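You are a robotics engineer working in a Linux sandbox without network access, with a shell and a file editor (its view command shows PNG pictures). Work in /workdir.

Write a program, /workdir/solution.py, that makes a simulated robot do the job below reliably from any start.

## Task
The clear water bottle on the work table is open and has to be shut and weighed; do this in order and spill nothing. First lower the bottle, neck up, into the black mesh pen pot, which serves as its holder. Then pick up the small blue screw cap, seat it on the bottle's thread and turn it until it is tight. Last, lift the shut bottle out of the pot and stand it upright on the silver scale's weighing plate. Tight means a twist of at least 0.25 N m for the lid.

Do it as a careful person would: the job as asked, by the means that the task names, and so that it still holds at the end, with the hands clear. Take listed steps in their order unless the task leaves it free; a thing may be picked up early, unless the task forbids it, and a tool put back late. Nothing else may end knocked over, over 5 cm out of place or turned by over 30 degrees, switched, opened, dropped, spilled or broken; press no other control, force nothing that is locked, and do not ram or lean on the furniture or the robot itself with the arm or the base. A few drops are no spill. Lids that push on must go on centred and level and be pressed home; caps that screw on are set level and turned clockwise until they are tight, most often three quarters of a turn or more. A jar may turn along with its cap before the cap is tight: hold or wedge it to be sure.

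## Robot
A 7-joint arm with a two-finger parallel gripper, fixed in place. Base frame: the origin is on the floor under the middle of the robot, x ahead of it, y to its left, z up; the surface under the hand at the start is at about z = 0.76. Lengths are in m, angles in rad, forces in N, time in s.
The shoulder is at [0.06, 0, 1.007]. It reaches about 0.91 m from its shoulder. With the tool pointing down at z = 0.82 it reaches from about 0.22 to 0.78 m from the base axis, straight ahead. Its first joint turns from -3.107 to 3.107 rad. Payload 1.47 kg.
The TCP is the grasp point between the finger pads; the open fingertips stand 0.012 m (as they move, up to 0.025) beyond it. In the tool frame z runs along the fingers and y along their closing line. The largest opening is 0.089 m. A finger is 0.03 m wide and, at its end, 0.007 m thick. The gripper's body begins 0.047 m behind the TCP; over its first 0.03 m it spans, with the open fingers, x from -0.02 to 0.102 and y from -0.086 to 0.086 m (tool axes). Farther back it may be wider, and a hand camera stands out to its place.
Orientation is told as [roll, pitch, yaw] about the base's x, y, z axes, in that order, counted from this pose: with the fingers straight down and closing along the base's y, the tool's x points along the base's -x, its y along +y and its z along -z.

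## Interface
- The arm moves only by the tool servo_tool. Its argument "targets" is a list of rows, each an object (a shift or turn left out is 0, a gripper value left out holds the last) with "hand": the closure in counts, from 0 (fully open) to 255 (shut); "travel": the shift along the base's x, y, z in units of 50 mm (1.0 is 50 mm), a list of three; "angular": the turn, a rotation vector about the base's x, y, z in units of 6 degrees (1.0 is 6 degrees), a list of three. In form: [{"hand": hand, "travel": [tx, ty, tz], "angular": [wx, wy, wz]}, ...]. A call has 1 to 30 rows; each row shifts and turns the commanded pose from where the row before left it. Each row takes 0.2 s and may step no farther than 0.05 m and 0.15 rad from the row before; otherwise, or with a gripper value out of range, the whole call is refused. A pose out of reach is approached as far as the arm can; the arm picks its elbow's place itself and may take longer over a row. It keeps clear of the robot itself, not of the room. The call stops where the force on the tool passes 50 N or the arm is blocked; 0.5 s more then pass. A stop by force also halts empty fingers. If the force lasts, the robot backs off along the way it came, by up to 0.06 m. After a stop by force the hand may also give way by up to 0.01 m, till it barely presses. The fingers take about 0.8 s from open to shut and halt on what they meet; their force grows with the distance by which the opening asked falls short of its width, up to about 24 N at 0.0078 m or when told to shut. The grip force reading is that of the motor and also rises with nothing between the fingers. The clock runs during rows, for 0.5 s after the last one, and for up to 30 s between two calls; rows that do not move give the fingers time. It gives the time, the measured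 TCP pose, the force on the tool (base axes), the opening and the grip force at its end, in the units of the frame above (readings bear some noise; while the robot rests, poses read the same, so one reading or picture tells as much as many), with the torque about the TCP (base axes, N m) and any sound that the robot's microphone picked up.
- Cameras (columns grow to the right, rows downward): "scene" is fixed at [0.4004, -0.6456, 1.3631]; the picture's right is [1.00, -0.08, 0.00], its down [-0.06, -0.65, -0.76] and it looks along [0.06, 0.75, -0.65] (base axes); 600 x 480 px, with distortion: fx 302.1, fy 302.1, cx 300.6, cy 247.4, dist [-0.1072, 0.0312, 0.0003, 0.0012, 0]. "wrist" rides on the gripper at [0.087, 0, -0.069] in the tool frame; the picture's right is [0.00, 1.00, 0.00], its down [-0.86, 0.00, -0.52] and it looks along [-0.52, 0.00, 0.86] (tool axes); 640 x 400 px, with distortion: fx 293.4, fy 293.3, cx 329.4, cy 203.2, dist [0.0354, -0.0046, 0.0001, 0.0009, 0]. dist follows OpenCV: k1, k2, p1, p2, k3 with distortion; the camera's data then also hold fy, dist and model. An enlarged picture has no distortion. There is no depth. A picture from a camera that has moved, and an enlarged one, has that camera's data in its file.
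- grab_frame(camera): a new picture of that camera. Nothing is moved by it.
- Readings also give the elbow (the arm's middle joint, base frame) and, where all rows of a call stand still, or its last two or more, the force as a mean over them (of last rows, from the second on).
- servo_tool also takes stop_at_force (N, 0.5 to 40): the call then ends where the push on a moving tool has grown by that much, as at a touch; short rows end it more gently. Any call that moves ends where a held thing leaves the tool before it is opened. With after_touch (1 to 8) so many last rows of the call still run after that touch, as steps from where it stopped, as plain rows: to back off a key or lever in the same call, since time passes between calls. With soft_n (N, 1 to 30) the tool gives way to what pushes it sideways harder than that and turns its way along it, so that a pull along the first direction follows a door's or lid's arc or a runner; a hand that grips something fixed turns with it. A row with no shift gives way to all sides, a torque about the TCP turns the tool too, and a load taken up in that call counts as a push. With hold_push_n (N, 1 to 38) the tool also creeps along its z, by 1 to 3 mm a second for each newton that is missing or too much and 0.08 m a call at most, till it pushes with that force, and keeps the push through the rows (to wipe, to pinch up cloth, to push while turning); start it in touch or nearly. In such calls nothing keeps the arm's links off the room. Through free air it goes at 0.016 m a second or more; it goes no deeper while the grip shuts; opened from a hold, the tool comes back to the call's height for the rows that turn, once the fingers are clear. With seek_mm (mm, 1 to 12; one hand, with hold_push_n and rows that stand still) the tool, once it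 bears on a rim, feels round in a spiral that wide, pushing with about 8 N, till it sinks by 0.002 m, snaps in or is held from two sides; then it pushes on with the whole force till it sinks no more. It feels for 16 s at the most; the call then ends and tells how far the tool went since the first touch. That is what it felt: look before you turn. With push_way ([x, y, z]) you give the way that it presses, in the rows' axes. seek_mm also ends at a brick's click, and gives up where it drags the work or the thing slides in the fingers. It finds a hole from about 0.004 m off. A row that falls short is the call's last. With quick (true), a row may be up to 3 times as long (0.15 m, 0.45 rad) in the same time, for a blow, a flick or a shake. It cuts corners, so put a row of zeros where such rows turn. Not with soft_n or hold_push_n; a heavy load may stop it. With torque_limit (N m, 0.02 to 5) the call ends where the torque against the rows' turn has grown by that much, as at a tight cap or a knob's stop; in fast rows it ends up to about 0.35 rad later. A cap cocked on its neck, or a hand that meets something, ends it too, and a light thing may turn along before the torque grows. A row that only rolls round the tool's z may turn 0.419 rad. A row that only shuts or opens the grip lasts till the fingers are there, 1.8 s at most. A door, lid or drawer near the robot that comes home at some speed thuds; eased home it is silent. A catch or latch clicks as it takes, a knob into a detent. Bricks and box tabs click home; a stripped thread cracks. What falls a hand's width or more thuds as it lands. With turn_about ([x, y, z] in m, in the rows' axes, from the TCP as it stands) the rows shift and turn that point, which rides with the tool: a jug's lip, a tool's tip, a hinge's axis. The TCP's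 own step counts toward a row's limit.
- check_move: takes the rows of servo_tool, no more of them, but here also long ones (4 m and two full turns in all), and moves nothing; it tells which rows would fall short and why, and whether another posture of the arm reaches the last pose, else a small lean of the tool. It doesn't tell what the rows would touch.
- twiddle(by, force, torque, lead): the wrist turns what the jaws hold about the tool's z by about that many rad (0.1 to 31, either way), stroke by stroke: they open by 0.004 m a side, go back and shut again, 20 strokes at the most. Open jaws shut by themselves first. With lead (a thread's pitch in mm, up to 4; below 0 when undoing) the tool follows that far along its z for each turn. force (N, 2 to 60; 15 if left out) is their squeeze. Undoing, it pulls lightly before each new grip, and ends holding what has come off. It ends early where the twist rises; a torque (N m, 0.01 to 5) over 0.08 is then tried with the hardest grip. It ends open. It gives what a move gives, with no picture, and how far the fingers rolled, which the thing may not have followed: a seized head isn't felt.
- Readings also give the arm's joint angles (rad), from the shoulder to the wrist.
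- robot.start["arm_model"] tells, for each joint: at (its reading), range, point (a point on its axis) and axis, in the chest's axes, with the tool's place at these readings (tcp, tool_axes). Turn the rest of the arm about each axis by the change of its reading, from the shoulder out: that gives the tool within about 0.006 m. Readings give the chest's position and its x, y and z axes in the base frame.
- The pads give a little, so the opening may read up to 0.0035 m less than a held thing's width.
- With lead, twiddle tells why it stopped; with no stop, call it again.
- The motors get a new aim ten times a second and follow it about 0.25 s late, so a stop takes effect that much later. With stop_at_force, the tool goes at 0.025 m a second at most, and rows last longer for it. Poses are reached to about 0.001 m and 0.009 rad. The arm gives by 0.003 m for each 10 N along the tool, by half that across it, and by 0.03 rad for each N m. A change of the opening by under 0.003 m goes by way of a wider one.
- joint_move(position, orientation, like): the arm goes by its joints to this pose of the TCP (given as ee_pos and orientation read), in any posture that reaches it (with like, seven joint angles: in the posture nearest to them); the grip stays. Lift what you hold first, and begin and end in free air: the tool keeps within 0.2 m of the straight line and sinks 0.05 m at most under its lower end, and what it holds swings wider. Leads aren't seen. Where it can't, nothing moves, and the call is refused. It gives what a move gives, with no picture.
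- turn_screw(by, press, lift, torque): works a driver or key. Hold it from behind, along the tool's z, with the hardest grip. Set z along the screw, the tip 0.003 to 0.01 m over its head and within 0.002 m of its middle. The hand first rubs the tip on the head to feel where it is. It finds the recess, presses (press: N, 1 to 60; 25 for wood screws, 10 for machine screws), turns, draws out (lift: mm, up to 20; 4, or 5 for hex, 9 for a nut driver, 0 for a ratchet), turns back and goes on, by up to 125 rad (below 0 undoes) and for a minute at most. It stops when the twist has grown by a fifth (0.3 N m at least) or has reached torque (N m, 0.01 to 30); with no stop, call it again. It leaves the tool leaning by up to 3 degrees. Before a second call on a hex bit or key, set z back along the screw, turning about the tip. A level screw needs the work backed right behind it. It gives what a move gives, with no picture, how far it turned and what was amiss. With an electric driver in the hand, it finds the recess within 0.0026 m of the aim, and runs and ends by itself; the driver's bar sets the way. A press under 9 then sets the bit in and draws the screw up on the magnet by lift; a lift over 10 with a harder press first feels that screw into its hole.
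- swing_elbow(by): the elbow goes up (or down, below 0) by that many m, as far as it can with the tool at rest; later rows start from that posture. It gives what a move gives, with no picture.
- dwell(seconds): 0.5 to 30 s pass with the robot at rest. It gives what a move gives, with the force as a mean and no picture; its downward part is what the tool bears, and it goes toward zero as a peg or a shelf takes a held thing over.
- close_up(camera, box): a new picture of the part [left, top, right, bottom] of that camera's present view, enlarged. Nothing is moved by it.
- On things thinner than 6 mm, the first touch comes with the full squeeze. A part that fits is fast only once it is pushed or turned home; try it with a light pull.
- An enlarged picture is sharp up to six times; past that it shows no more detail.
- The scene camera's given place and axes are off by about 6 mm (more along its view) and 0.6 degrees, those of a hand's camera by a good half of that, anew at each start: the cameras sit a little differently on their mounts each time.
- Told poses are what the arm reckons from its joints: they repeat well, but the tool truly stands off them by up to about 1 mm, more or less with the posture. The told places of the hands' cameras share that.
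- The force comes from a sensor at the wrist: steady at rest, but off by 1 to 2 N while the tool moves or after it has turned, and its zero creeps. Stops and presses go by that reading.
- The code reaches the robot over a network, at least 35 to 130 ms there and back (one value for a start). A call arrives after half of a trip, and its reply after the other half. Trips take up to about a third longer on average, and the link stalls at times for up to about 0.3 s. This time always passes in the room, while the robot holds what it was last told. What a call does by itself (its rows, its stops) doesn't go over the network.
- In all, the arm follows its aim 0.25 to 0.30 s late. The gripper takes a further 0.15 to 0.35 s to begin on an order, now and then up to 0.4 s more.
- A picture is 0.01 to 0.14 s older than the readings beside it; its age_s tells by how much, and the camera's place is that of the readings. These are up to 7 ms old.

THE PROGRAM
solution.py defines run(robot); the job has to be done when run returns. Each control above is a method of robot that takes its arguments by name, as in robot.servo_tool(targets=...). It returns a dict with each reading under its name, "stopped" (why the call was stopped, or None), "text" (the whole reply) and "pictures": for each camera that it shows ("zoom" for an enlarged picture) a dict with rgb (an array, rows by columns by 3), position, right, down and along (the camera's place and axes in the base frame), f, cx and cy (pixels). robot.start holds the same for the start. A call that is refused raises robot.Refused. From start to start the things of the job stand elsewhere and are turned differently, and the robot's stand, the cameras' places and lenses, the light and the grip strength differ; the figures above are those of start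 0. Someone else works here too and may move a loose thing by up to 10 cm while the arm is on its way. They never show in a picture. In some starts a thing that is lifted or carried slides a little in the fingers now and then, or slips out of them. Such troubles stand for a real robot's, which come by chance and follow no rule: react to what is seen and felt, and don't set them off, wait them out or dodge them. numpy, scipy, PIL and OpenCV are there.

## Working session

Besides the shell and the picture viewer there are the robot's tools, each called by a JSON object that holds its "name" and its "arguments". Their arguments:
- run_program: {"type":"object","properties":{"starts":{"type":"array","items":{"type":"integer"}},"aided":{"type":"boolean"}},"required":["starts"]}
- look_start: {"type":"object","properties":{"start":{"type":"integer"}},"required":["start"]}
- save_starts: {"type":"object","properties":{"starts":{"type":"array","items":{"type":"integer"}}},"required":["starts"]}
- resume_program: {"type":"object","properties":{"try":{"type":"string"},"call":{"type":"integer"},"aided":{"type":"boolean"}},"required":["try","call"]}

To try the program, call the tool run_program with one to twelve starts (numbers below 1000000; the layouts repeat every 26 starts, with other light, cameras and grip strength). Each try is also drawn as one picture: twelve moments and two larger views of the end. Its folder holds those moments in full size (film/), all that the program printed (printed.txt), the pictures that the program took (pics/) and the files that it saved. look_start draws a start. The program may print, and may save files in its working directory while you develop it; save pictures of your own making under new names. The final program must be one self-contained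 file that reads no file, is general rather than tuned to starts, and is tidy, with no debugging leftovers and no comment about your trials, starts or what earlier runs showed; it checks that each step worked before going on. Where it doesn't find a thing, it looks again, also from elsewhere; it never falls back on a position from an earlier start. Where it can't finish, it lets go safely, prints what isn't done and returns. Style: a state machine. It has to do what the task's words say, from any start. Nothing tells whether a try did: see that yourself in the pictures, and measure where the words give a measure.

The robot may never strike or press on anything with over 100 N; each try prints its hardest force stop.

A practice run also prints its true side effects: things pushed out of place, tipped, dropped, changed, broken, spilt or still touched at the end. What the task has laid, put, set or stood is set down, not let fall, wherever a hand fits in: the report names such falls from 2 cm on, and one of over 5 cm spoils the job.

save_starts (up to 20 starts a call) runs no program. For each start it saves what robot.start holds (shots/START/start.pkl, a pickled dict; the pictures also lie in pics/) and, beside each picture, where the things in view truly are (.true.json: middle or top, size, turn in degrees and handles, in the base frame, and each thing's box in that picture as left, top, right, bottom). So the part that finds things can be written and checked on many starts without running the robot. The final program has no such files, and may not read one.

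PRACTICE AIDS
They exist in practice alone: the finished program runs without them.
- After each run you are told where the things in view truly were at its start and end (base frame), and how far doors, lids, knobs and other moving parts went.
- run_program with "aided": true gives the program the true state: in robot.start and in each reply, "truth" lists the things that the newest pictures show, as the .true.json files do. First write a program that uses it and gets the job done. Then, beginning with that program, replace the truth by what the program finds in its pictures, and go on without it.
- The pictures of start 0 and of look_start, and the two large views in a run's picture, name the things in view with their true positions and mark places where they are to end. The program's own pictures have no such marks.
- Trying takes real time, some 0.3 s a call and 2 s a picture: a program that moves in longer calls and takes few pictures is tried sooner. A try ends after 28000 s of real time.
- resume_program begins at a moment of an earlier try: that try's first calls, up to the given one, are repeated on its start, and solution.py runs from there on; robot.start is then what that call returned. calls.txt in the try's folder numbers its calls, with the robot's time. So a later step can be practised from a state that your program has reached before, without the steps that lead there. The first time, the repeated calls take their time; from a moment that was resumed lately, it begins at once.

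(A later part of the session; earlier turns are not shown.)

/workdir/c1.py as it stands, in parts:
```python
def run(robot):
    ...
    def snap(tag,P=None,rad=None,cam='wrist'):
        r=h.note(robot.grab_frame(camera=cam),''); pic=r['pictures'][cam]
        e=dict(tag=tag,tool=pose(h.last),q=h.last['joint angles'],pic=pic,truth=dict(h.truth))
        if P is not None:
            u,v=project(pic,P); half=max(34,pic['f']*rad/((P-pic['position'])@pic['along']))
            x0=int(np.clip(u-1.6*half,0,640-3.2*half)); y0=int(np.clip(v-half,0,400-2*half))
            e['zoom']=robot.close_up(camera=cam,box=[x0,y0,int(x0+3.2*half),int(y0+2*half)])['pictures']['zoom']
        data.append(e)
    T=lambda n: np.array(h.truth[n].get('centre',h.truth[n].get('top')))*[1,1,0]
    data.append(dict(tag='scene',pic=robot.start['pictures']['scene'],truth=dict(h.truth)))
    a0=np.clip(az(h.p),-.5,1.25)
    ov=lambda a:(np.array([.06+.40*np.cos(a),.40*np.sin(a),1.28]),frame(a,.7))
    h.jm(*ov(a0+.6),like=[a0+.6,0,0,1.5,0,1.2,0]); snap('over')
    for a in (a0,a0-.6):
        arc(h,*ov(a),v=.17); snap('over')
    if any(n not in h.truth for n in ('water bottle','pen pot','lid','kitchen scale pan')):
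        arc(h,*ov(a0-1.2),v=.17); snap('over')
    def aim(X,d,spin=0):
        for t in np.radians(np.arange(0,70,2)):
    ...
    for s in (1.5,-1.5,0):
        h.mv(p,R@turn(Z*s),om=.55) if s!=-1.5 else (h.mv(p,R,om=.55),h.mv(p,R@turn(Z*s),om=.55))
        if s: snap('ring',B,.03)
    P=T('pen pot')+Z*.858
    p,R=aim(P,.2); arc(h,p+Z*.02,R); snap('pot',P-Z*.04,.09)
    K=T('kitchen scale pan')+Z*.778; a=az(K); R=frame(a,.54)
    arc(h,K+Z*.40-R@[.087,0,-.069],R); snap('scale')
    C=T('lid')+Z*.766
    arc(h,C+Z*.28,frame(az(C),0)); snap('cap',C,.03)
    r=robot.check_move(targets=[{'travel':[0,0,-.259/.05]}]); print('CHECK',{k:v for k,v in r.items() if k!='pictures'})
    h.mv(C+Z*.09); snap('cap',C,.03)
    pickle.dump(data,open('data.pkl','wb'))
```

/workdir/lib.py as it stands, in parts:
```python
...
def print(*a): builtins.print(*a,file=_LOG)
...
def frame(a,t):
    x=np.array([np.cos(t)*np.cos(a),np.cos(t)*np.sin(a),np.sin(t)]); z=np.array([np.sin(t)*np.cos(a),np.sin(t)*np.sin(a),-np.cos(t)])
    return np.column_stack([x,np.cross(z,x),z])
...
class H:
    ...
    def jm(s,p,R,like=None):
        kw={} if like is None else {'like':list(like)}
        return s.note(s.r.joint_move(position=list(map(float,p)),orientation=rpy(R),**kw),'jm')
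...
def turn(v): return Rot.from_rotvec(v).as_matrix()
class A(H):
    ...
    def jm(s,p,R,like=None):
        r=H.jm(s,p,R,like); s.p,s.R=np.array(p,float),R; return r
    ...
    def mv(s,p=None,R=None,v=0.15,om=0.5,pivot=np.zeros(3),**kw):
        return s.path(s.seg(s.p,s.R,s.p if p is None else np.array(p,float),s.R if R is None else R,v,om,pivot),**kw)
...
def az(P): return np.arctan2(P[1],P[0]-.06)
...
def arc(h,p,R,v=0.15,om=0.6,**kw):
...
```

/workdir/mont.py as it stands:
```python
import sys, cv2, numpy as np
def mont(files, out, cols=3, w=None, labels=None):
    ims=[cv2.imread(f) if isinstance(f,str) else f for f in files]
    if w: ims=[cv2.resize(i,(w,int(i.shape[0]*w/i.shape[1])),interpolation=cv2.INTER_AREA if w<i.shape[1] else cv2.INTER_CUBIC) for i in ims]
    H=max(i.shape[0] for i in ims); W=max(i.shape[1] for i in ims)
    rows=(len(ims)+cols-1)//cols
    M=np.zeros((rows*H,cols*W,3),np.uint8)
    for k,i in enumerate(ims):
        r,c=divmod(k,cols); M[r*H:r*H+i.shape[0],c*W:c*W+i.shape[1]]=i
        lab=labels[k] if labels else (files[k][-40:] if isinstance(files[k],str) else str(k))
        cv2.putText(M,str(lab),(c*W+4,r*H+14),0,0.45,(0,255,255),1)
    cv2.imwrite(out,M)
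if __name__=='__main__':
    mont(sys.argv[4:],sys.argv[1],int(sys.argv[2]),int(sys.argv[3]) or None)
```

View /workdir/v/a.png

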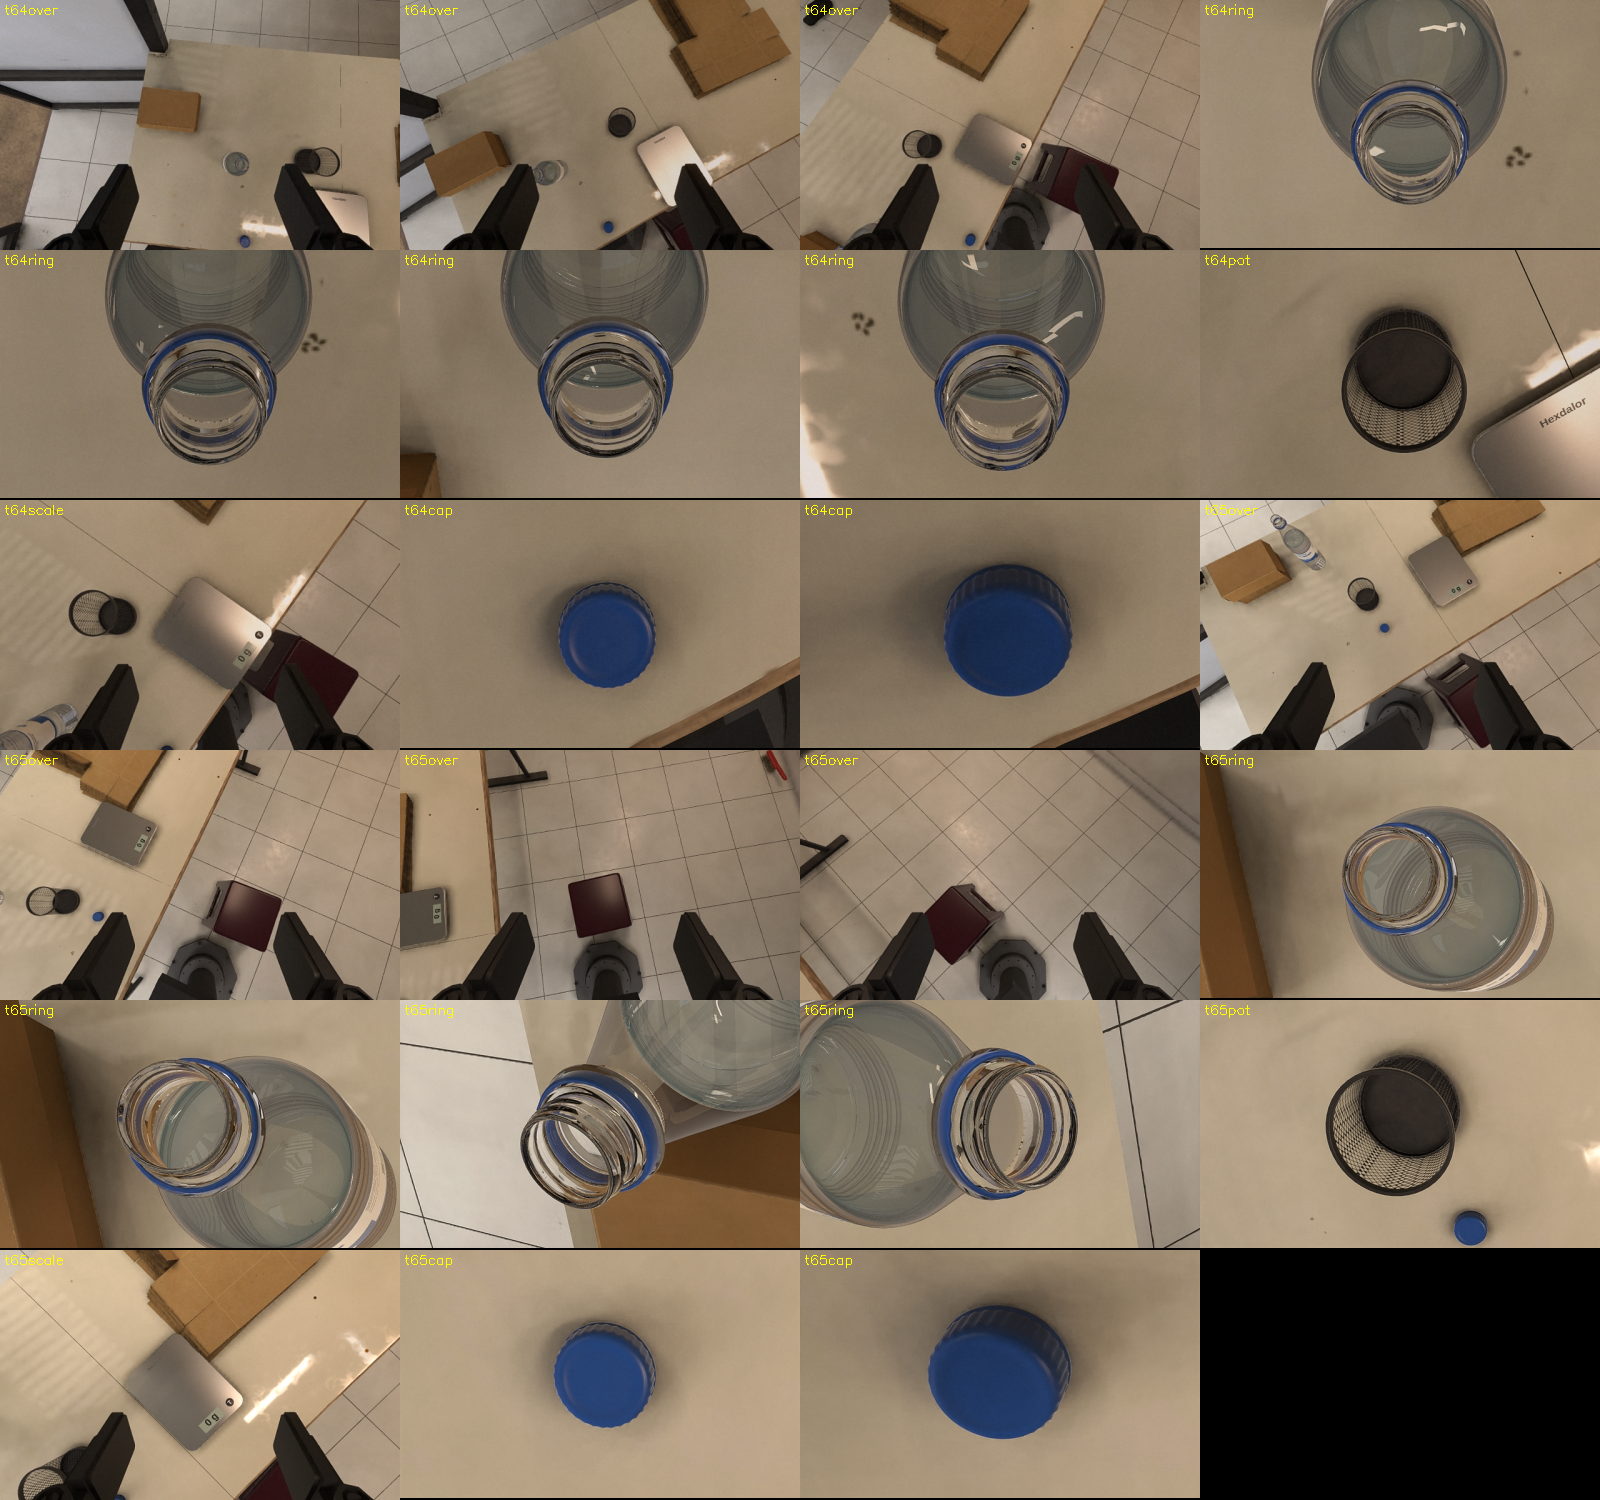

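```bash
cd /workdir && python - <<'EOF'
s=open('c1.py').read()
a=s.index("    a0=np.clip"); b=s.index("    def aim")
s=s[:a]+'''    a0=np.clip(az(h.p),-1.0,1.75)
    ov=lambda a:(np.array([.06+.38*np.cos(a),.38*np.sin(a),1.28]),frame(a,.62))
    h.jm(*ov(a0),like=[a0,0,0,1.5,0,1.2,0]); snap('over')
    m=np.mean([az(T(n)) for n in ('water bottle','pen pot','kitchen scale pan') if n in h.truth])
    for a in (m-.4,m+.1):
        arc(h,*ov(a),v=.17); snap('over')
    y=np.radians(h.truth['kitchen scale pan']['yaw'])
    h.truth.setdefault('lid',{'centre':list(T('kitchen scale pan')+turn(Z*y)@[-.28,-.088,0]),'guess':1})
'''+s[b:]
s=s.replace("    r=robot.check_move(targets=[{'travel':[0,0,-.259/.05]}]); print('CHECK',{k:v for k,v in r.items() if k!='pictures'})\n","")
s=s.replace("arc(h,C+Z*.28,frame(az(C),0))","arc(h,C+Z*.28,frame(az(C),0)); h.mv(R=frame(az(C)+1.9,0))").replace("    h.mv(C+Z*.09); snap('cap',C,.03)\n","    h.mv(C+Z*.12); snap('cap',C,.03)\n")
open('c1.py','w').write(s)
EOF
cat lib.py c1.py > solution.py
```

```text
(no output)
```

{"name": "run_program", "arguments": {"starts": [52,53,54,55,56,57,58,59,60,61,62,63], "aided": true}}

```text
start 52: the program ran to its end; ended at 41 s after 32 calls; force stops 0; side effects: none; picture: runs/020_start52/film.png
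truly, at the start (base frame, m): water bottle middle [0.528, 0.033, 0.866], turned -120.0 degrees; pen pot middle [0.628, -0.111, 0.809], turned -57.0 degrees; kitchen scale pan top [0.343, -0.38, 0.778], turned -90.0 degrees; kraft box right lip tab middle [0.588, 0.092, 0.821], turned to 90.0 degrees (shut 90.0, open 0.0)
truly, at the end (base frame, m): water bottle middle [0.528, 0.033, 0.866], turned -120.0 degrees; pen pot middle [0.628, -0.111, 0.809], turned -57.0 degrees; kitchen scale pan top [0.343, -0.38, 0.778], turned -90.0 degrees; lid middle [0.255, -0.1, 0.766], turned -90.0 degrees; kitchen scale middle [0.325, -0.38, 0.769], turned -90.0 degrees; kraft box right lid flap middle [0.634, 0.087, 0.827], turned to 77.0 degrees (shut 90.0, open 0.0); kraft box lid lip middle [0.572, 0.18, 0.824], turned to 79.0 degrees (shut 90.0, open 0.0); kraft box front wall middle [0.578, 0.18, 0.801], turned to 90.5 degrees (shut 90.0, open 0.0)
truly, parts that move: kraft box right lip tab turns from 90 (shut) to 0 (open) degrees: 90 at the start, 90 to 90 on the way, 90 at the end; kraft box right lid flap turns from 90 (shut) to 0 (open) degrees: 77 at the start, 77 to 77 on the way, 77 at the end; kraft box lid turns from 90 (shut) to 0 (open) degrees: 90.6 at the start, 90.6 to 90.6 on the way, 90.6 at the end; kraft box lid lip turns from 90 (shut) to 0 (open) degrees: 79 at the start, 79 to 79 on the way, 79 at the end; kraft box right side wall turns from 90 (shut) to 0 (open) degrees: 90 at the start, 90 to 90 on the way, 90 at the end; kraft box front wall turns from 90 (shut) to 0 (open) degrees: 90.5 at the start, 90.5 to 90.5 on the way, 90.5 at the end; kraft box left lid flap turns from 90 (shut) to 0 (open) degrees: 77 at the start, 77 to 77 on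 the way, 77 at the end; kraft box right front flap turns from 90 (shut) to 0 (open) degrees: 90 at the start, 90 to 90 on the way, 90 at the end

start 53: the program ran to its end; ended at 44 s after 32 calls; force stops 0; side effects: none; picture: runs/020_start53/film.png
truly, at the start (base frame, m): water bottle middle [0.356, 0.449, 0.866], turned 13.0 degrees; pen pot middle [0.61, 0.303, 0.809], turned -59.0 degrees; kitchen scale pan top [0.583, 0.046, 0.778], turned -45.0 degrees; kraft box lid lip middle [0.35, 0.604, 0.824], turned to 79.0 degrees (shut 90.0, open 0.0)
truly, at the end (base frame, m): water bottle middle [0.356, 0.449, 0.866], turned 13.0 degrees; pen pot middle [0.61, 0.303, 0.809], turned -59.0 degrees; kitchen scale pan top [0.583, 0.046, 0.778], turned -45.0 degrees; lid middle [0.323, 0.182, 0.766], turned -45.0 degrees; kitchen scale middle [0.571, 0.033, 0.769], turned -45.0 degrees; kitchen scale tare button middle [0.549, -0.066, 0.779], slid to -0.0 (shut 0.0, open 0.002); kraft box right lip tab middle [0.422, 0.553, 0.821], turned to 90.0 degrees (shut 90.0, open 0.0); kraft box right lid flap middle [0.458, 0.582, 0.827], turned to 77.0 degrees (shut 90.0, open 0.0); kraft box lid lip middle [0.35, 0.604, 0.824], turned to 79.0 degrees (shut 90.0, open 0.0); kraft box right side wall middle [0.455, 0.588, 0.801], turned to 90.0 degrees (shut 90.0, open 0.0); kraft box front wall middle [0.354, 0.608, 0.801], turned to 90.5 degrees (shut 90.0, open 0.0)
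truly, parts that move: kraft box lid lip turns from 90 (shut) to 0 (open) degrees: 79 at the start, 79 to 79 on the way, 79 at the end; kraft box right lip tab turns from 90 (shut) to 0 (open) degrees: 90 at the start, 90 to 90 on the way, 90 at the end; kraft box right lid flap turns from 90 (shut) to 0 (open) degrees: 77 at the start, 77 to 77 on the way, 77 at the end; kraft box lid turns from 90 (shut) to 0 (open) degrees: 90.6 at the start, 90.6 to 90.6 on the way, 90.6 at the end; kraft box front wall turns from 90 (shut) to 0 (open) degrees: 90.5 at the start, 90.5 to 90.5 on the way, 90.5 at the end; kraft box right side wall turns from 90 (shut) to 0 (open) degrees: 90 at the start, 90 to 90 on the way, 90 at the end; kraft box left lid flap turns from 90 (shut) to 0 (open) degrees: 77 at the start, 77 to 77 on the way, 77 at the end; kraft box right back flap turns from 90 (shut) to 0 (open) degrees: 94 at the start, 94 to 94 on the way, 94 at the end

start 54: the program ran to its end; ended at 41 s after 32 calls; force stops 0; side effects: none; picture: runs/020_start54/film.png
truly, at the start (base frame, m): water bottle middle [0.06, 0.589, 0.866], turned -143.0 degrees; pen pot middle [0.283, 0.556, 0.809], turned -124.0 degrees; kitchen scale pan top [0.38, 0.378, 0.778], turned 0.0 degrees; kitchen scale tare button middle [0.435, 0.274, 0.779], slid to -0.0 (shut 0.0, open 0.002); kitchen scale middle [0.38, 0.36, 0.769], turned 0.0 degrees
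truly, at the end (base frame, m): water bottle middle [0.06, 0.589, 0.866], turned -143.0 degrees; pen pot middle [0.283, 0.556, 0.809], turned -124.0 degrees; kitchen scale pan top [0.38, 0.378, 0.778], turned 0.0 degrees; lid middle [0.1, 0.29, 0.766], turned 0.0 degrees; kitchen scale middle [0.38, 0.36, 0.769], turned 0.0 degrees; kitchen scale tare button middle [0.435, 0.274, 0.779], slid to -0.0 (shut 0.0, open 0.002)
truly, parts that move: kitchen scale tare button slides from 0 (shut) to 2 (open) mm: -0 at the start, -0 to -0 on the way, -0 at the end; kraft box right lip tab turns from 90 (shut) to 0 (open) degrees: 90 at the start, 90 to 90 on the way, 90 at the end; kraft box right lid flap turns from 90 (shut) to 0 (open) degrees: 77 at the start, 77 to 77 on the way, 77 at the end; kraft box right side wall turns from 90 (shut) to 0 (open) degrees: 90 at the start, 90 to 90 on the way, 90 at the end; kraft box lid turns from 90 (shut) to 0 (open) degrees: 90.6 at the start, 90.6 to 90.6 on the way, 90.6 at the end; kraft box lid lip turns from 90 (shut) to 0 (open) degrees: 79 at the start, 79 to 79 on the way, 79 at the end; kraft box front wall turns from 90 (shut) to 0 (open) degrees: 90.5 at the start, 90.5 to 90.5 on the way, 90.5 at the end; kraft box left lid flap turns from 90 (shut) to 0 (open) degrees: 77 at the start, 77 to 77 on the way, 77 at the end

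start 55: the program ran to its end; ended at 40 s after 32 calls; force stops 0; side effects: none; picture: runs/020_start55/film.png
truly, at the start (base frame, m): water bottle middle [0.584, 0.061, 0.866], turned -135.0 degrees; pen pot middle [0.607, -0.176, 0.809], turned -100.0 degrees; kitchen scale pan top [0.468, -0.38, 0.778], turned -90.0 degrees; kitchen scale tare button middle [0.364, -0.435, 0.779], slid to -0.0 (shut 0.0, open 0.002); kitchen scale middle [0.45, -0.38, 0.769], turned -90.0 degrees; lid middle [0.38, -0.1, 0.766], turned -90.0 degrees
truly, at the end (base frame, m): water bottle middle [0.584, 0.061, 0.866], turned -135.0 degrees; pen pot middle [0.607, -0.176, 0.809], turned -100.0 degrees; kitchen scale pan top [0.468, -0.38, 0.778], turned -90.0 degrees; lid middle [0.38, -0.1, 0.766], turned -90.0 degrees; kitchen scale middle [0.45, -0.38, 0.769], turned -90.0 degrees; kraft box right lid flap middle [0.759, 0.087, 0.827], turned to 77.0 degrees (shut 90.0, open 0.0); kraft box lid lip middle [0.697, 0.18, 0.824], turned to 79.0 degrees (shut 90.0, open 0.0); kraft box front wall middle [0.703, 0.18, 0.801], turned to 90.5 degrees (shut 90.0, open 0.0)
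truly, parts that move: kitchen scale tare button slides from 0 (shut) to 2 (open) mm: -0 at the start, -0 to -0 on the way, -0 at the end; kraft box right lip tab turns from 90 (shut) to 0 (open) degrees: 90 at the start, 90 to 90 on the way, 90 at the end; kraft box lid lip turns from 90 (shut) to 0 (open) degrees: 79 at the start, 79 to 79 on the way, 79 at the end; kraft box right lid flap turns from 90 (shut) to 0 (open) degrees: 77 at the start, 77 to 77 on the way, 77 at the end; kraft box lid turns from 90 (shut) to 0 (open) degrees: 90.6 at the start, 90.6 to 90.6 on the way, 90.6 at the end; kraft box front wall turns from 90 (shut) to 0 (open) degrees: 90.5 at the start, 90.5 to 90.5 on the way, 90.5 at the end; kraft box right side wall turns from 90 (shut) to 0 (open) degrees: 90 at the start, 90 to 90 on the way, 90 at the end; kraft box left lip tab turns from 90 (shut) to 0 (open) degrees: 90 at the start, 90 to 90 on the way, 90 at the end

start 56: the program ran to its end; ended at 41 s after 32 calls; force stops 0; side effects: none; picture: runs/020_start56/film.png
truly, at the start (base frame, m): water bottle middle [0.6, -0.003, 0.866], turned 159.0 degrees; pen pot middle [0.732, -0.139, 0.809], turned 145.0 degrees; kitchen scale pan top [0.468, -0.49, 0.778], turned -90.0 degrees; lid middle [0.38, -0.21, 0.766], turned -90.0 degrees; kitchen scale middle [0.45, -0.49, 0.769], turned -90.0 degrees; kitchen scale tare button middle [0.364, -0.545, 0.779], slid to -0.0 (shut 0.0, open 0.002)
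truly, at the end (base frame, m): water bottle middle [0.6, -0.003, 0.866], turned 159.0 degrees; pen pot middle [0.732, -0.139, 0.809], turned 145.0 degrees; lid middle [0.38, -0.21, 0.766], turned -90.0 degrees; kitchen scale middle [0.45, -0.49, 0.769], turned -90.0 degrees; kraft box right lid flap middle [0.759, -0.023, 0.827], turned to 77.0 degrees (shut 90.0, open 0.0); kraft box lid lip middle [0.697, 0.07, 0.824], turned to 79.0 degrees (shut 90.0, open 0.0); kraft box front wall middle [0.703, 0.07, 0.801], turned to 90.5 degrees (shut 90.0, open 0.0)
truly, parts that move: kitchen scale tare button slides from 0 (shut) to 2 (open) mm: -0 at the start, -0 to -0 on the way, -0 at the end; kraft box lid lip turns from 90 (shut) to 0 (open) degrees: 79 at the start, 79 to 79 on the way, 79 at the end; kraft box lid turns from 90 (shut) to 0 (open) degrees: 90.6 at the start, 90.6 to 90.6 on the way, 90.6 at the end; kraft box right lid flap turns from 90 (shut) to 0 (open) degrees: 77 at the start, 77 to 77 on the way, 77 at the end; kraft box front wall turns from 90 (shut) to 0 (open) degrees: 90.5 at the start, 90.5 to 90.5 on the way, 90.5 at the end; kraft box left lip tab turns from 90 (shut) to 0 (open) degrees: 90 at the start, 90 to 90 on the way, 90 at the end; kraft box right side wall turns from 90 (shut) to 0 (open) degrees: 90 at the start, 90 to 90 on the way, 90 at the end; kraft box left lid flap turns from 90 (shut) to 0 (open) degrees: 77 at the start, 77 to 77 on the way, 77 at the end

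start 57: the program ran to its end; ended at 40 s after 32 calls; force stops 0; side effects: none; picture: runs/020_start57/film.png
truly, at the start (base frame, m): water bottle middle [0.025, 0.626, 0.866], turned 108.0 degrees; pen pot middle [0.094, 0.74, 0.809], turned 76.0 degrees; kitchen scale pan top [0.454, 0.518, 0.778], turned 0.0 degrees; lid middle [0.174, 0.43, 0.766], turned 0.0 degrees
truly, at the end (base frame, m): water bottle middle [0.025, 0.626, 0.866], turned 108.0 degrees; pen pot middle [0.094, 0.74, 0.809], turned 76.0 degrees; kitchen scale pan top [0.454, 0.518, 0.778], turned 0.0 degrees; lid middle [0.174, 0.43, 0.766], turned 0.0 degrees; kitchen scale middle [0.454, 0.5, 0.769], turned 0.0 degrees
truly, parts that move: kraft box right lip tab turns from 90 (shut) to 0 (open) degrees: 90 at the start, 90 to 90 on the way, 90 at the end; kraft box lid lip turns from 90 (shut) to 0 (open) degrees: 79 at the start, 79 to 79 on the way, 79 at the end; kraft box right lid flap turns from 90 (shut) to 0 (open) degrees: 77 at the start, 77 to 77 on the way, 77 at the end; kraft box lid turns from 90 (shut) to 0 (open) degrees: 90.6 at the start, 90.6 to 90.6 on the way, 90.6 at the end; kraft box front wall turns from 90 (shut) to 0 (open) degrees: 90.5 at the start, 90.5 to 90.5 on the way, 90.5 at the end; kraft box right side wall turns from 90 (shut) to 0 (open) degrees: 90 at the start, 90 to 90 on the way, 90 at the end; kraft box left lid flap turns from 90 (shut) to 0 (open) degrees: 77 at the start, 77 to 77 on the way, 77 at the end; kraft box right front flap turns from 90 (shut) to 0 (open) degrees: 90 at the start, 90 to 90 on the way, 90 at the end

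start 58: the program ran to its end; ended at 40 s after 32 calls; force stops 0; side effects: none; picture: runs/020_start58/film.png
truly, at the start (base frame, m): water bottle middle [0.171, 0.519, 0.866], turned -112.0 degrees; pen pot middle [-0.001, 0.528, 0.809], turned -147.0 degrees; kitchen scale pan top [0.38, 0.413, 0.778], turned 0.0 degrees; kitchen scale tare button middle [0.435, 0.309, 0.779], slid to -0.0 (shut 0.0, open 0.002); kitchen scale middle [0.38, 0.395, 0.769], turned 0.0 degrees
truly, at the end (base frame, m): water bottle middle [0.171, 0.519, 0.866], turned -112.0 degrees; pen pot middle [-0.001, 0.528, 0.809], turned -147.0 degrees; kitchen scale pan top [0.38, 0.413, 0.778], turned 0.0 degrees; lid middle [0.1, 0.325, 0.766], turned 0.0 degrees; kitchen scale middle [0.38, 0.395, 0.769], turned 0.0 degrees; kraft box right lid flap middle [-0.088, 0.704, 0.827], turned to 77.0 degrees (shut 90.0, open 0.0); kraft box lid lip middle [-0.18, 0.642, 0.824], turned to 79.0 degrees (shut 90.0, open 0.0); kraft box front wall middle [-0.18, 0.648, 0.801], turned to 90.5 degrees (shut 90.0, open 0.0)
truly, parts that move: kitchen scale tare button slides from 0 (shut) to 2 (open) mm: -0 at the start, -0 to -0 on the way, -0 at the end; kraft box right lip tab turns from 90 (shut) to 0 (open) degrees: 90 at the start, 90 to 90 on the way, 90 at the end; kraft box right lid flap turns from 90 (shut) to 0 (open) degrees: 77 at the start, 77 to 77 on the way, 77 at the end; kraft box right side wall turns from 90 (shut) to 0 (open) degrees: 90 at the start, 90 to 90 on the way, 90 at the end; kraft box lid lip turns from 90 (shut) to 0 (open) degrees: 79 at the start, 79 to 79 on the way, 79 at the end; kraft box right front flap turns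 from 90 (shut) to 0 (open) degrees: 90 at the start, 90 to 90 on the way, 90 at the end; kraft box lid turns from 90 (shut) to 0 (open) degrees: 90.6 at the start, 90.6 to 90.6 on the way, 90.6 at the end; kraft box front wall turns from 90 (shut) to 0 (open) degrees: 90.5 at the start, 90.5 to 90.5 on the way, 90.5 at the end

start 59: the program ran to its end; ended at 39 s after 32 calls; force stops 0; side effects: none; picture: runs/020_start59/film.png
truly, at the start (base frame, m): water bottle middle [0.078, 0.548, 0.866], turned 118.0 degrees; pen pot middle [0.084, 0.667, 0.809], turned 69.0 degrees; kitchen scale pan top [0.43, 0.44, 0.778], turned 0.0 degrees; lid middle [0.15, 0.352, 0.766], turned 0.0 degrees; kitchen scale tare button middle [0.485, 0.336, 0.779], slid to -0.0 (shut 0.0, open 0.002)
truly, at the end (base frame, m): water bottle middle [0.078, 0.548, 0.866], turned 118.0 degrees; pen pot middle [0.084, 0.667, 0.809], turned 69.0 degrees; kitchen scale pan top [0.43, 0.44, 0.778], turned 0.0 degrees; lid middle [0.15, 0.352, 0.766], turned 0.0 degrees; kitchen scale middle [0.43, 0.422, 0.769], turned 0.0 degrees; kitchen scale tare button middle [0.485, 0.336, 0.779], slid to -0.0 (shut 0.0, open 0.002); kraft box right lid flap middle [-0.038, 0.731, 0.827], turned to 77.0 degrees (shut 90.0, open 0.0); kraft box lid lip middle [-0.13, 0.669, 0.824], turned to 79.0 degrees (shut 90.0, open 0.0)
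truly, parts that move: kitchen scale tare button slides from 0 (shut) to 2 (open) mm: -0 at the start, -0 to -0 on the way, -0 at the end; kraft box right lip tab turns from 90 (shut) to 0 (open) degrees: 90 at the start, 90 to 90 on the way, 90 at the end; kraft box right lid flap turns from 90 (shut) to 0 (open) degrees: 77 at the start, 77 to 77 on the way, 77 at the end; kraft box lid lip turns from 90 (shut) to 0 (open) degrees: 79 at the start, 79 to 79 on the way, 79 at the end; kraft box lid turns from 90 (shut) to 0 (open) degrees: 90.6 at the start, 90.6 to 90.6 on the way, 90.6 at the end; kraft box right side wall turns from 90 (shut) to 0 (open) degrees: 90 at the start, 90 to 90 on the way, 90 at the end; kraft box front wall turns from 90 (shut) to 0 (open) degrees: 90.5 at the start, 90.5 to 90.5 on the way, 90.5 at the end; kraft box left lid flap turns from 90 (shut) to 0 (open) degrees: 77 at the start, 77 to 77 on the way, 77 at the end

start 60: the program ran to its end; ended at 43 s after 32 calls; force stops 0; side effects: none; picture: runs/020_start60/film.png
truly, at the start (base frame, m): water bottle middle [0.564, 0.067, 0.866], turned 104.0 degrees; pen pot middle [0.552, -0.117, 0.809], turned -69.0 degrees; kitchen scale pan top [0.389, -0.38, 0.778], turned -90.0 degrees; kraft box lid lip middle [0.618, 0.18, 0.824], turned to 79.0 degrees (shut 90.0, open 0.0); kraft box front wall middle [0.624, 0.18, 0.801], turned to 90.5 degrees (shut 90.0, open 0.0); lid middle [0.301, -0.1, 0.766], turned -90.0 degrees; kraft box lid middle [0.68, 0.18, 0.843], turned to 90.6 degrees (shut 90.0, open 0.0)
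truly, at the end (base frame, m): water bottle middle [0.564, 0.067, 0.866], turned 104.0 degrees; pen pot middle [0.552, -0.117, 0.809], turned -69.0 degrees; kitchen scale pan top [0.389, -0.38, 0.778], turned -90.0 degrees; lid middle [0.301, -0.1, 0.766], turned -90.0 degrees; kitchen scale middle [0.371, -0.38, 0.769], turned -90.0 degrees; kitchen scale tare button middle [0.285, -0.435, 0.779], slid to -0.0 (shut 0.0, open 0.002)
truly, parts that move: kraft box lid lip turns from 90 (shut) to 0 (open) degrees: 79 at the start, 79 to 79 on the way, 79 at the end; kraft box front wall turns from 90 (shut) to 0 (open) degrees: 90.5 at the start, 90.5 to 90.5 on the way, 90.5 at the end; kraft box lid turns from 90 (shut) to 0 (open) degrees: 90.6 at the start, 90.6 to 90.6 on the way, 90.6 at the end; kraft box right lip tab turns from 90 (shut) to 0 (open) degrees: 90 at the start, 90 to 90 on the way, 90 at the end; kraft box right lid flap turns from 90 (shut) to 0 (open) degrees: 77 at the start, 77 to 77 on the way, 77 at the end; kraft box right side wall turns from 90 (shut) to 0 (open) degrees: 90 at the start, 90 to 90 on the way, 90 at the end; kraft box left lid flap turns from 90 (shut) to 0 (open) degrees: 77 at the start, 77 to 77 on the way, 77 at the end; kraft box left lip tab turns from 90 (shut) to 0 (open) degrees: 90 at the start, 90 to 90 on the way, 90 at the end

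start 61: the program ran to its end; ended at 38 s after 32 calls; force stops 0; side effects: none; picture: runs/020_start61/film.png
truly, at the start (base frame, m): water bottle middle [0.035, 0.609, 0.866], turned 89.0 degrees; pen pot middle [0.132, 0.582, 0.809], turned 88.0 degrees; kitchen scale pan top [0.38, 0.384, 0.778], turned 0.0 degrees; kitchen scale middle [0.38, 0.366, 0.769], turned 0.0 degrees; kitchen scale tare button middle [0.435, 0.28, 0.779], slid to -0.0 (shut 0.0, open 0.002)
truly, at the end (base frame, m): water bottle middle [0.035, 0.609, 0.866], turned 89.0 degrees; pen pot middle [0.132, 0.582, 0.809], turned 88.0 degrees; kitchen scale pan top [0.38, 0.384, 0.778], turned 0.0 degrees; lid middle [0.1, 0.296, 0.766], turned 0.0 degrees; kitchen scale middle [0.38, 0.366, 0.769], turned 0.0 degrees; kitchen scale tare button middle [0.435, 0.28, 0.779], slid to -0.0 (shut 0.0, open 0.002)
truly, parts that move: kitchen scale tare button slides from 0 (shut) to 2 (open) mm: -0 at the start, -0 to -0 on the way, -0 at the end; kraft box right lip tab turns from 90 (shut) to 0 (open) degrees: 90 at the start, 90 to 90 on the way, 90 at the end; kraft box right lid flap turns from 90 (shut) to 0 (open) degrees: 77 at the start, 77 to 77 on the way, 77 at the end; kraft box right side wall turns from 90 (shut) to 0 (open) degrees: 90 at the start, 90 to 90 on the way, 90 at the end; kraft box lid turns from 90 (shut) to 0 (open) degrees: 90.6 at the start, 90.6 to 90.6 on the way, 90.6 at the end; kraft box lid lip turns from 90 (shut) to 0 (open) degrees: 79 at the start, 79 to 79 on the way, 79 at the end; kraft box front wall turns from 90 (shut) to 0 (open) degrees: 90.5 at the start, 90.5 to 90.5 on the way, 90.5 at the end; kraft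 box left lid flap turns from 90 (shut) to 0 (open) degrees: 77 at the start, 77 to 77 on the way, 77 at the end

start 62: the program ran to its end; ended at 43 s after 32 calls; force stops 0; side effects: none; picture: runs/020_start62/film.png
truly, at the start (base frame, m): water bottle middle [0.546, 0.063, 0.866], turned -173.0 degrees; pen pot middle [0.56, -0.213, 0.809], turned -55.0 degrees; kitchen scale pan top [0.468, -0.465, 0.778], turned -90.0 degrees; lid middle [0.38, -0.185, 0.766], turned -90.0 degrees
truly, at the end (base frame, m): water bottle middle [0.546, 0.063, 0.866], turned -173.0 degrees; pen pot middle [0.56, -0.213, 0.809], turned -55.0 degrees; kitchen scale pan top [0.468, -0.465, 0.778], turned -90.0 degrees; lid middle [0.38, -0.185, 0.766], turned -90.0 degrees; kitchen scale middle [0.45, -0.465, 0.769], turned -90.0 degrees; kitchen scale tare button middle [0.364, -0.52, 0.779], slid to -0.0 (shut 0.0, open 0.002); kraft box right lid flap middle [0.759, 0.002, 0.827], turned to 77.0 degrees (shut 90.0, open 0.0); kraft box lid lip middle [0.697, 0.095, 0.824], turned to 79.0 degrees (shut 90.0, open 0.0); kraft box front wall middle [0.703, 0.095, 0.801], turned to 90.5 degrees (shut 90.0, open 0.0)
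truly, parts that move: kraft box lid lip turns from 90 (shut) to 0 (open) degrees: 79 at the start, 79 to 79 on the way, 79 at the end; kraft box right lip tab turns from 90 (shut) to 0 (open) degrees: 90 at the start, 90 to 90 on the way, 90 at the end; kraft box lid turns from 90 (shut) to 0 (open) degrees: 90.6 at the start, 90.6 to 90.6 on the way, 90.6 at the end; kraft box front wall turns from 90 (shut) to 0 (open) degrees: 90.5 at the start, 90.5 to 90.5 on the way, 90.5 at the end; kraft box right lid flap turns from 90 (shut) to 0 (open) degrees: 77 at the start, 77 to 77 on the way, 77 at the end; kraft box left lid flap turns from 90 (shut) to 0 (open) degrees: 77 at the start, 77 to 77 on the way, 77 at the end; kraft box right side wall turns from 90 (shut) to 0 (open) degrees: 90 at the start, 90 to 90 on the way, 90 at the end; kraft box right front flap turns from 90 (shut) to 0 (open) degrees: 90 at the start, 90 to 90 on the way, 90 at the end

start 63: the program crashed; ended at 0 s after 1 calls; force stops 0; side effects: none; picture: runs/020_start63/film.png
truly, at the start (base frame, m): water bottle middle [0.034, 0.519, 0.866], turned 160.0 degrees; pen pot middle [0.156, 0.546, 0.809], turned 40.0 degrees; kitchen scale pan top [0.38, 0.474, 0.778], turned 0.0 degrees; kraft box lid lip middle [-0.18, 0.703, 0.824], turned to 79.0 degrees (shut 90.0, open 0.0); kraft box right lip tab middle [-0.093, 0.719, 0.821], turned to 90.0 degrees (shut 90.0, open 0.0); kraft box front wall middle [-0.18, 0.709, 0.801], turned to 90.5 degrees (shut 90.0, open 0.0); kraft box left lip tab middle [-0.267, 0.719, 0.821], turned to 90.0 degrees (shut 90.0, open 0.0); kraft box lid middle [-0.18, 0.765, 0.843], turned to 90.6 degrees (shut 90.0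, open 0.0); kraft box right lid flap middle [-0.088, 0.765, 0.827], turned to 77.0 degrees (shut 90.0, open 0.0); kraft box left lid flap middle [-0.272, 0.765, 0.827], turned to 77.0 degrees (shut 90.0, open 0.0); kraft box right side wall middle [-0.094, 0.766, 0.801], turned to 90.0 degrees (shut 90.0, open 0.0); lid middle [0.1, 0.386, 0.766], turned 0.0 degrees
truly, at the end (base frame, m): water bottle middle [0.034, 0.519, 0.866], turned 160.0 degrees; pen pot middle [0.156, 0.546, 0.809], turned 40.0 degrees; kitchen scale pan top [0.38, 0.474, 0.778], turned 0.0 degrees; kraft box lid lip middle [-0.18, 0.703, 0.824], turned to 79.0 degrees (shut 90.0, open 0.0); kraft box right lip tab middle [-0.093, 0.719, 0.821], turned to 90.0 degrees (shut 90.0, open 0.0); kraft box front wall middle [-0.18, 0.709, 0.801], turned to 90.5 degrees (shut 90.0, open 0.0); kraft box left lip tab middle [-0.267, 0.719, 0.821], turned to 90.0 degrees (shut 90.0, open 0.0); kraft box lid middle [-0.18, 0.765, 0.843], turned to 90.6 degrees (shut 90.0, open 0.0); kraft box right lid flap middle [-0.088, 0.765, 0.827], turned to 77.0 degrees (shut 90.0, open 0.0); kraft box left lid flap middle [-0.272, 0.765, 0.827], turned to 77.0 degrees (shut 90.0, open 0.0); kraft box right side wall middle [-0.094, 0.766, 0.801], turned to 90.0 degrees (shut 90.0, open 0.0); lid middle [0.1, 0.386, 0.766], turned 0.0 degrees
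truly, parts that move: kraft box lid lip turns from 90 (shut) to 0 (open) degrees: 79 at the start, 79 to 79 on the way, 79 at the end; kraft box right lip tab turns from 90 (shut) to 0 (open) degrees: 90 at the start, 90 to 90 on the way, 90 at the end; kraft box front wall turns from 90 (shut) to 0 (open) degrees: 90.5 at the start, 90.5 to 90.5 on the way, 90.5 at the end; kraft box left lip tab turns from 90 (shut) to 0 (open) degrees: 90 at the start, 90 to 90 on the way, 90 at the end; kraft box lid turns from 90 (shut) to 0 (open) degrees: 90.6 at the start, 90.6 to 90.6 on the way, 90.6 at the end; kraft box right lid flap turns from 90 (shut) to 0 (open) degrees: 77 at the start, 77 to 77 on the way, 77 at the end; kraft box left lid flap turns from 90 (shut) to 0 (open) degrees: 77 at the start, 77 to 77 on the way, 77 at the end; kraft box right side wall turns from 90 (shut) to 0 (open) degrees: 90 at the start, 90 to 90 on the way, 90 at the end
Traceback (most recent call last):
  File "solution.py", line 147, in run
    h.jm(*ov(a0),like=[a0,0,0,1.5,0,1.2,0]); snap('over')
    ~~~~^^^^^^^^^^^^^^^^^^^^^^^^^^^^^^^^^^^
  File "solution.py", line 83, in jm
    r=H.jm(s,p,R,like); s.p,s.R=np.array(p,float),R; return r
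  File "solution.py", line 50, in jm
    return s.note(s.r.joint_move(position=list(map(float,p)),orientation=rpy(R),**kw),'jm')
                  ~~~~~~~~~~~~~~^^^^^^^^^^^^^^^^^^^^^^^^^^^^^^^^^^^^^^^^^^^^^^^^^^^^^
Refused: it found no way there; nothing moved
```

```bash
cd /workdir && cat runs/020_start63/log.txt | cut -c1-250; grep -h -v '^\[' runs/020_*/log.txt | cut -c1-150 | sort | uniq -c; python - <<'EOF'
import pickle,numpy as np
for s in range(40):
    d=pickle.load(open(f'shots/{s}/start.pkl','rb')); p=d['ee_pos']
    print(s,np.round(d['joint angles'],1),round(np.arctan2(p[1],p[0]-.06),2),end=' | ' if s%2==0 else '\n')
print(d['arm_model']['range'])
EOF
for s in 52 53 54 55 56 57 58 59 60 61 62; do grep -h '^\[jm' runs/020_start$s/log.txt | sed 's/F=.*q=/q=/'; done
```

```text
[start] t=0.0 p=[-0.169   0.4762  1.1075] o=[0. 0. 0.] F=[0. 0. 0.] T=[0. 0. 0.] w=0.0889 g=0.0 
      1       out of reach, approached as far as the arm can: row 8 (row 8: the arm is stretched; short by 0.01 m and 0.017 
      1       out of reach, approached as far as the arm can: row 8 (row 8: the arm is stretched; short by 0.012 m and 0.017
      1       out of reach, approached as far as the arm can: row 9 (row 9: the arm is stretched; short by 0.012 m and 0.035
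0 [-0.9 -0.1 -0.   1.4 -0.   1.8  2.2] -0.95 | 1 [ 1.3 -0.2  0.   1.9  0.   1.5 -1.8] 1.33
2 [ 1.3 -0.3  0.   1.9  0.   1.6 -1.8] 1.38 | 3 [-1.7 -0.8  1.   1.8  0.7  1.7  2.4] -0.12
4 [-0.8 -0.2  0.4  1.7  0.1  1.6  2.7] -0.32 | 5 [ 1.9 -0.2  0.   1.7  0.   1.6 -1.2] 1.95
6 [ 1.3 -0.1  0.   1.6  0.   1.6 -1.8] 1.36 | 7 [ 1.5  0.   0.   1.5  0.   1.6 -1.6] 1.52
8 [ 1.7 -0.6 -1.   1.6 -0.5  1.8 -2.5] 0.17 | 9 [ 1.6 -0.   0.   1.4  0.   1.7 -1.6] 1.58
10 [-1.6 -0.8  0.8  1.9  0.5  1.8  2.3] -0.21 | 11 [ 1.8 -0.2  0.   1.6  0.   1.7 -1.4] 1.79
12 [-0.9 -0.1 -0.   1.4 -0.   1.8  2.2] -0.9 | 13 [ 1.7  0.   0.   1.5  0.   1.6 -1.4] 1.72
14 [ 0.9 -0.   0.   1.6  0.   1.6 -2.2] 0.91 | 15 [ 0.5  0.   0.1  1.6 -0.   1.5 -2.6] 0.56
16 [ 1.1 -0.2  0.   1.6  0.   1.7 -2. ] 1.15 | 17 [-1.5 -0.8  0.7  2.1  0.5  1.7  2.3] -0.32
18 [ 0.6 -0.1 -0.1  1.6 -0.   1.7 -2.6] 0.5 | 19 [ 0.7 -0.2  0.   1.5 -0.   1.8 -2.5] 0.65
20 [ 1.4  0.   0.   1.6  0.   1.6 -1.7] 1.41 | 21 [ 0.9  0.9  2.1  1.5 -0.8  2.  -0.3] 2.17
22 [ 1.2 -0.7 -0.6  2.1 -0.4  1.7 -2.4] 0.29 | 23 [-0.6 -0.4  0.1  1.9  0.   1.6  2.6] -0.51
24 [ 1.7  0.   0.   1.6  0.   1.6 -1.4] 1.72 | 25 [ 1.1  0.   0.   1.5  0.   1.7 -2. ] 1.16
26 [ 1.6 -0.7 -0.8  1.7 -0.5  1.9 -2.4] 0.18 | 27 [ 0.7 -0.1  0.   1.7  0.   1.6 -2.5] 0.69
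28 [ 1.6 -0.2  0.   1.6  0.   1.8 -1.6] 1.55 | 29 [-0.5 -0.4  0.1  1.8  0.   1.7  2.7] -0.41
30 [-0.9 -0.1  0.   1.6  0.   1.6  2.2] -0.93 | 31 [ 1.5  0.2  0.7  1.4 -0.1  1.6 -1. ] 2.06
32 [ 1.1 -0.2 -0.   1.7 -0.   1.6 -2. ] 1.1 | 33 [ 1.5 -0.1  0.   1.5  0.   1.7 -1.7] 1.48
34 [ 1.2 -0.7 -0.4  1.8 -0.3  1.9 -2.4] 0.41 | 35 [ 0.9 -0.2  0.   1.6  0.   1.7 -2.2] 0.9
36 [-0.4 -0.  -0.2  1.6 -0.   1.6  2.5] -0.65 | 37 [ 0.8 -0.4  0.   1.7  0.   1.8 -2.3] 0.86
38 [-1.3 -0.5 -0.   2.  -0.   1.6  1.9] -1.26 | 39 [ 1.1 -0.6 -0.5  2.  -0.2  1.7 -2.4] 0.44
[[-3.05433, 3.05433], [-2.02458, 2.05949], [-3.05433, 3.05433], [-0.05236, 3.15905], [-3.05433, 3.05433], [-1.65806, 3.10669], [-3.05433, 3.05433]]
[jm] t=3.5 p=[0.4402 0.0017 1.2802] o=[ 0.     0.623 -3.136] q=[ 0.01 -0.65 -0.    1.96 -0.    1.21  0.  ] 
[jm] t=3.0 p=[0.2238 0.343  1.2802] o=[ 0.     0.62  -2.014] q=[ 1.09 -0.65  0.02  1.95  0.02  1.22 -0.02] 
[jm] t=3.8 p=[0.3759 0.2103 1.28  ] o=[ 0.     0.621 -2.552] q=[ 0.58 -0.65  0.    1.96  0.01  1.22 -0.01] 
[jm] t=3.4 p=[ 0.3043 -0.2911  1.2795] o=[-0.005  0.621  2.266] q=[-0.88 -0.65  0.    1.96  0.01  1.21 -0.  ] 
[jm] t=3.6 p=[ 0.3615 -0.2314  1.2798] o=[-0.002  0.623  2.487] q=[-0.63 -0.65 -0.01  1.96 -0.01  1.21  0.01] 
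[jm] t=2.6 p=[0.0748 0.3793 1.2799] o=[-0.002  0.619 -1.609] q=[ 1.48 -0.65  0.02  1.96  0.03  1.22 -0.03] 
[jm] t=3.4 p=[0.3268 0.2708 1.2801] o=[-0.002  0.618 -2.351] q=[ 0.77 -0.65  0.01  1.95  0.02  1.22 -0.01] 
[jm] t=3.4 p=[0.3135 0.283  1.2807] o=[ 0.002  0.62  -2.3  ] q=[ 0.81 -0.65  0.02  1.95  0.02  1.22 -0.01] 
[jm] t=3.5 p=[0.41   0.1481 1.2803] o=[-0.002  0.62  -2.744] q=[ 0.41 -0.65 -0.    1.95 -0.01  1.22  0.01] 
[jm] t=3.4 p=[0.3128 0.2839 1.2801] o=[ 0.002  0.618 -2.3  ] q=[ 0.82 -0.65  0.02  1.95  0.02  1.22 -0.01] 
[jm] t=3.6 p=[0.4402 0.0023 1.2801] o=[ 0.003  0.618 -3.131] q=[ 0.   -0.65  0.    1.95  0.    1.22 -0.  ] 
```

{"name": "save_starts", "arguments": {"starts": [63]}}

```text
shots/63: start.pkl, pics/000_scene.true.json, pics/000_wrist.true.json
```

```bash
cd /workdir && python -c "
import pickle;d=pickle.load(open('shots/63/start.pkl','rb'));print(d['joint angles'],d['elbow'])"; python mont.py v/a.png 3 520 shots/63/pics/000_scene.png shots/63/pics/000_wrist.png shots/21/pics/000_scene.png shots/31/pics/000_scene.png shots/3/pics/000_scene.png shots/8/pics/000_scene.png
```

```text
[1.937, 0.195, 0.096, 1.396, -0.019, 1.55, -1.11] [0.0159, 0.0989, 1.2839]
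```

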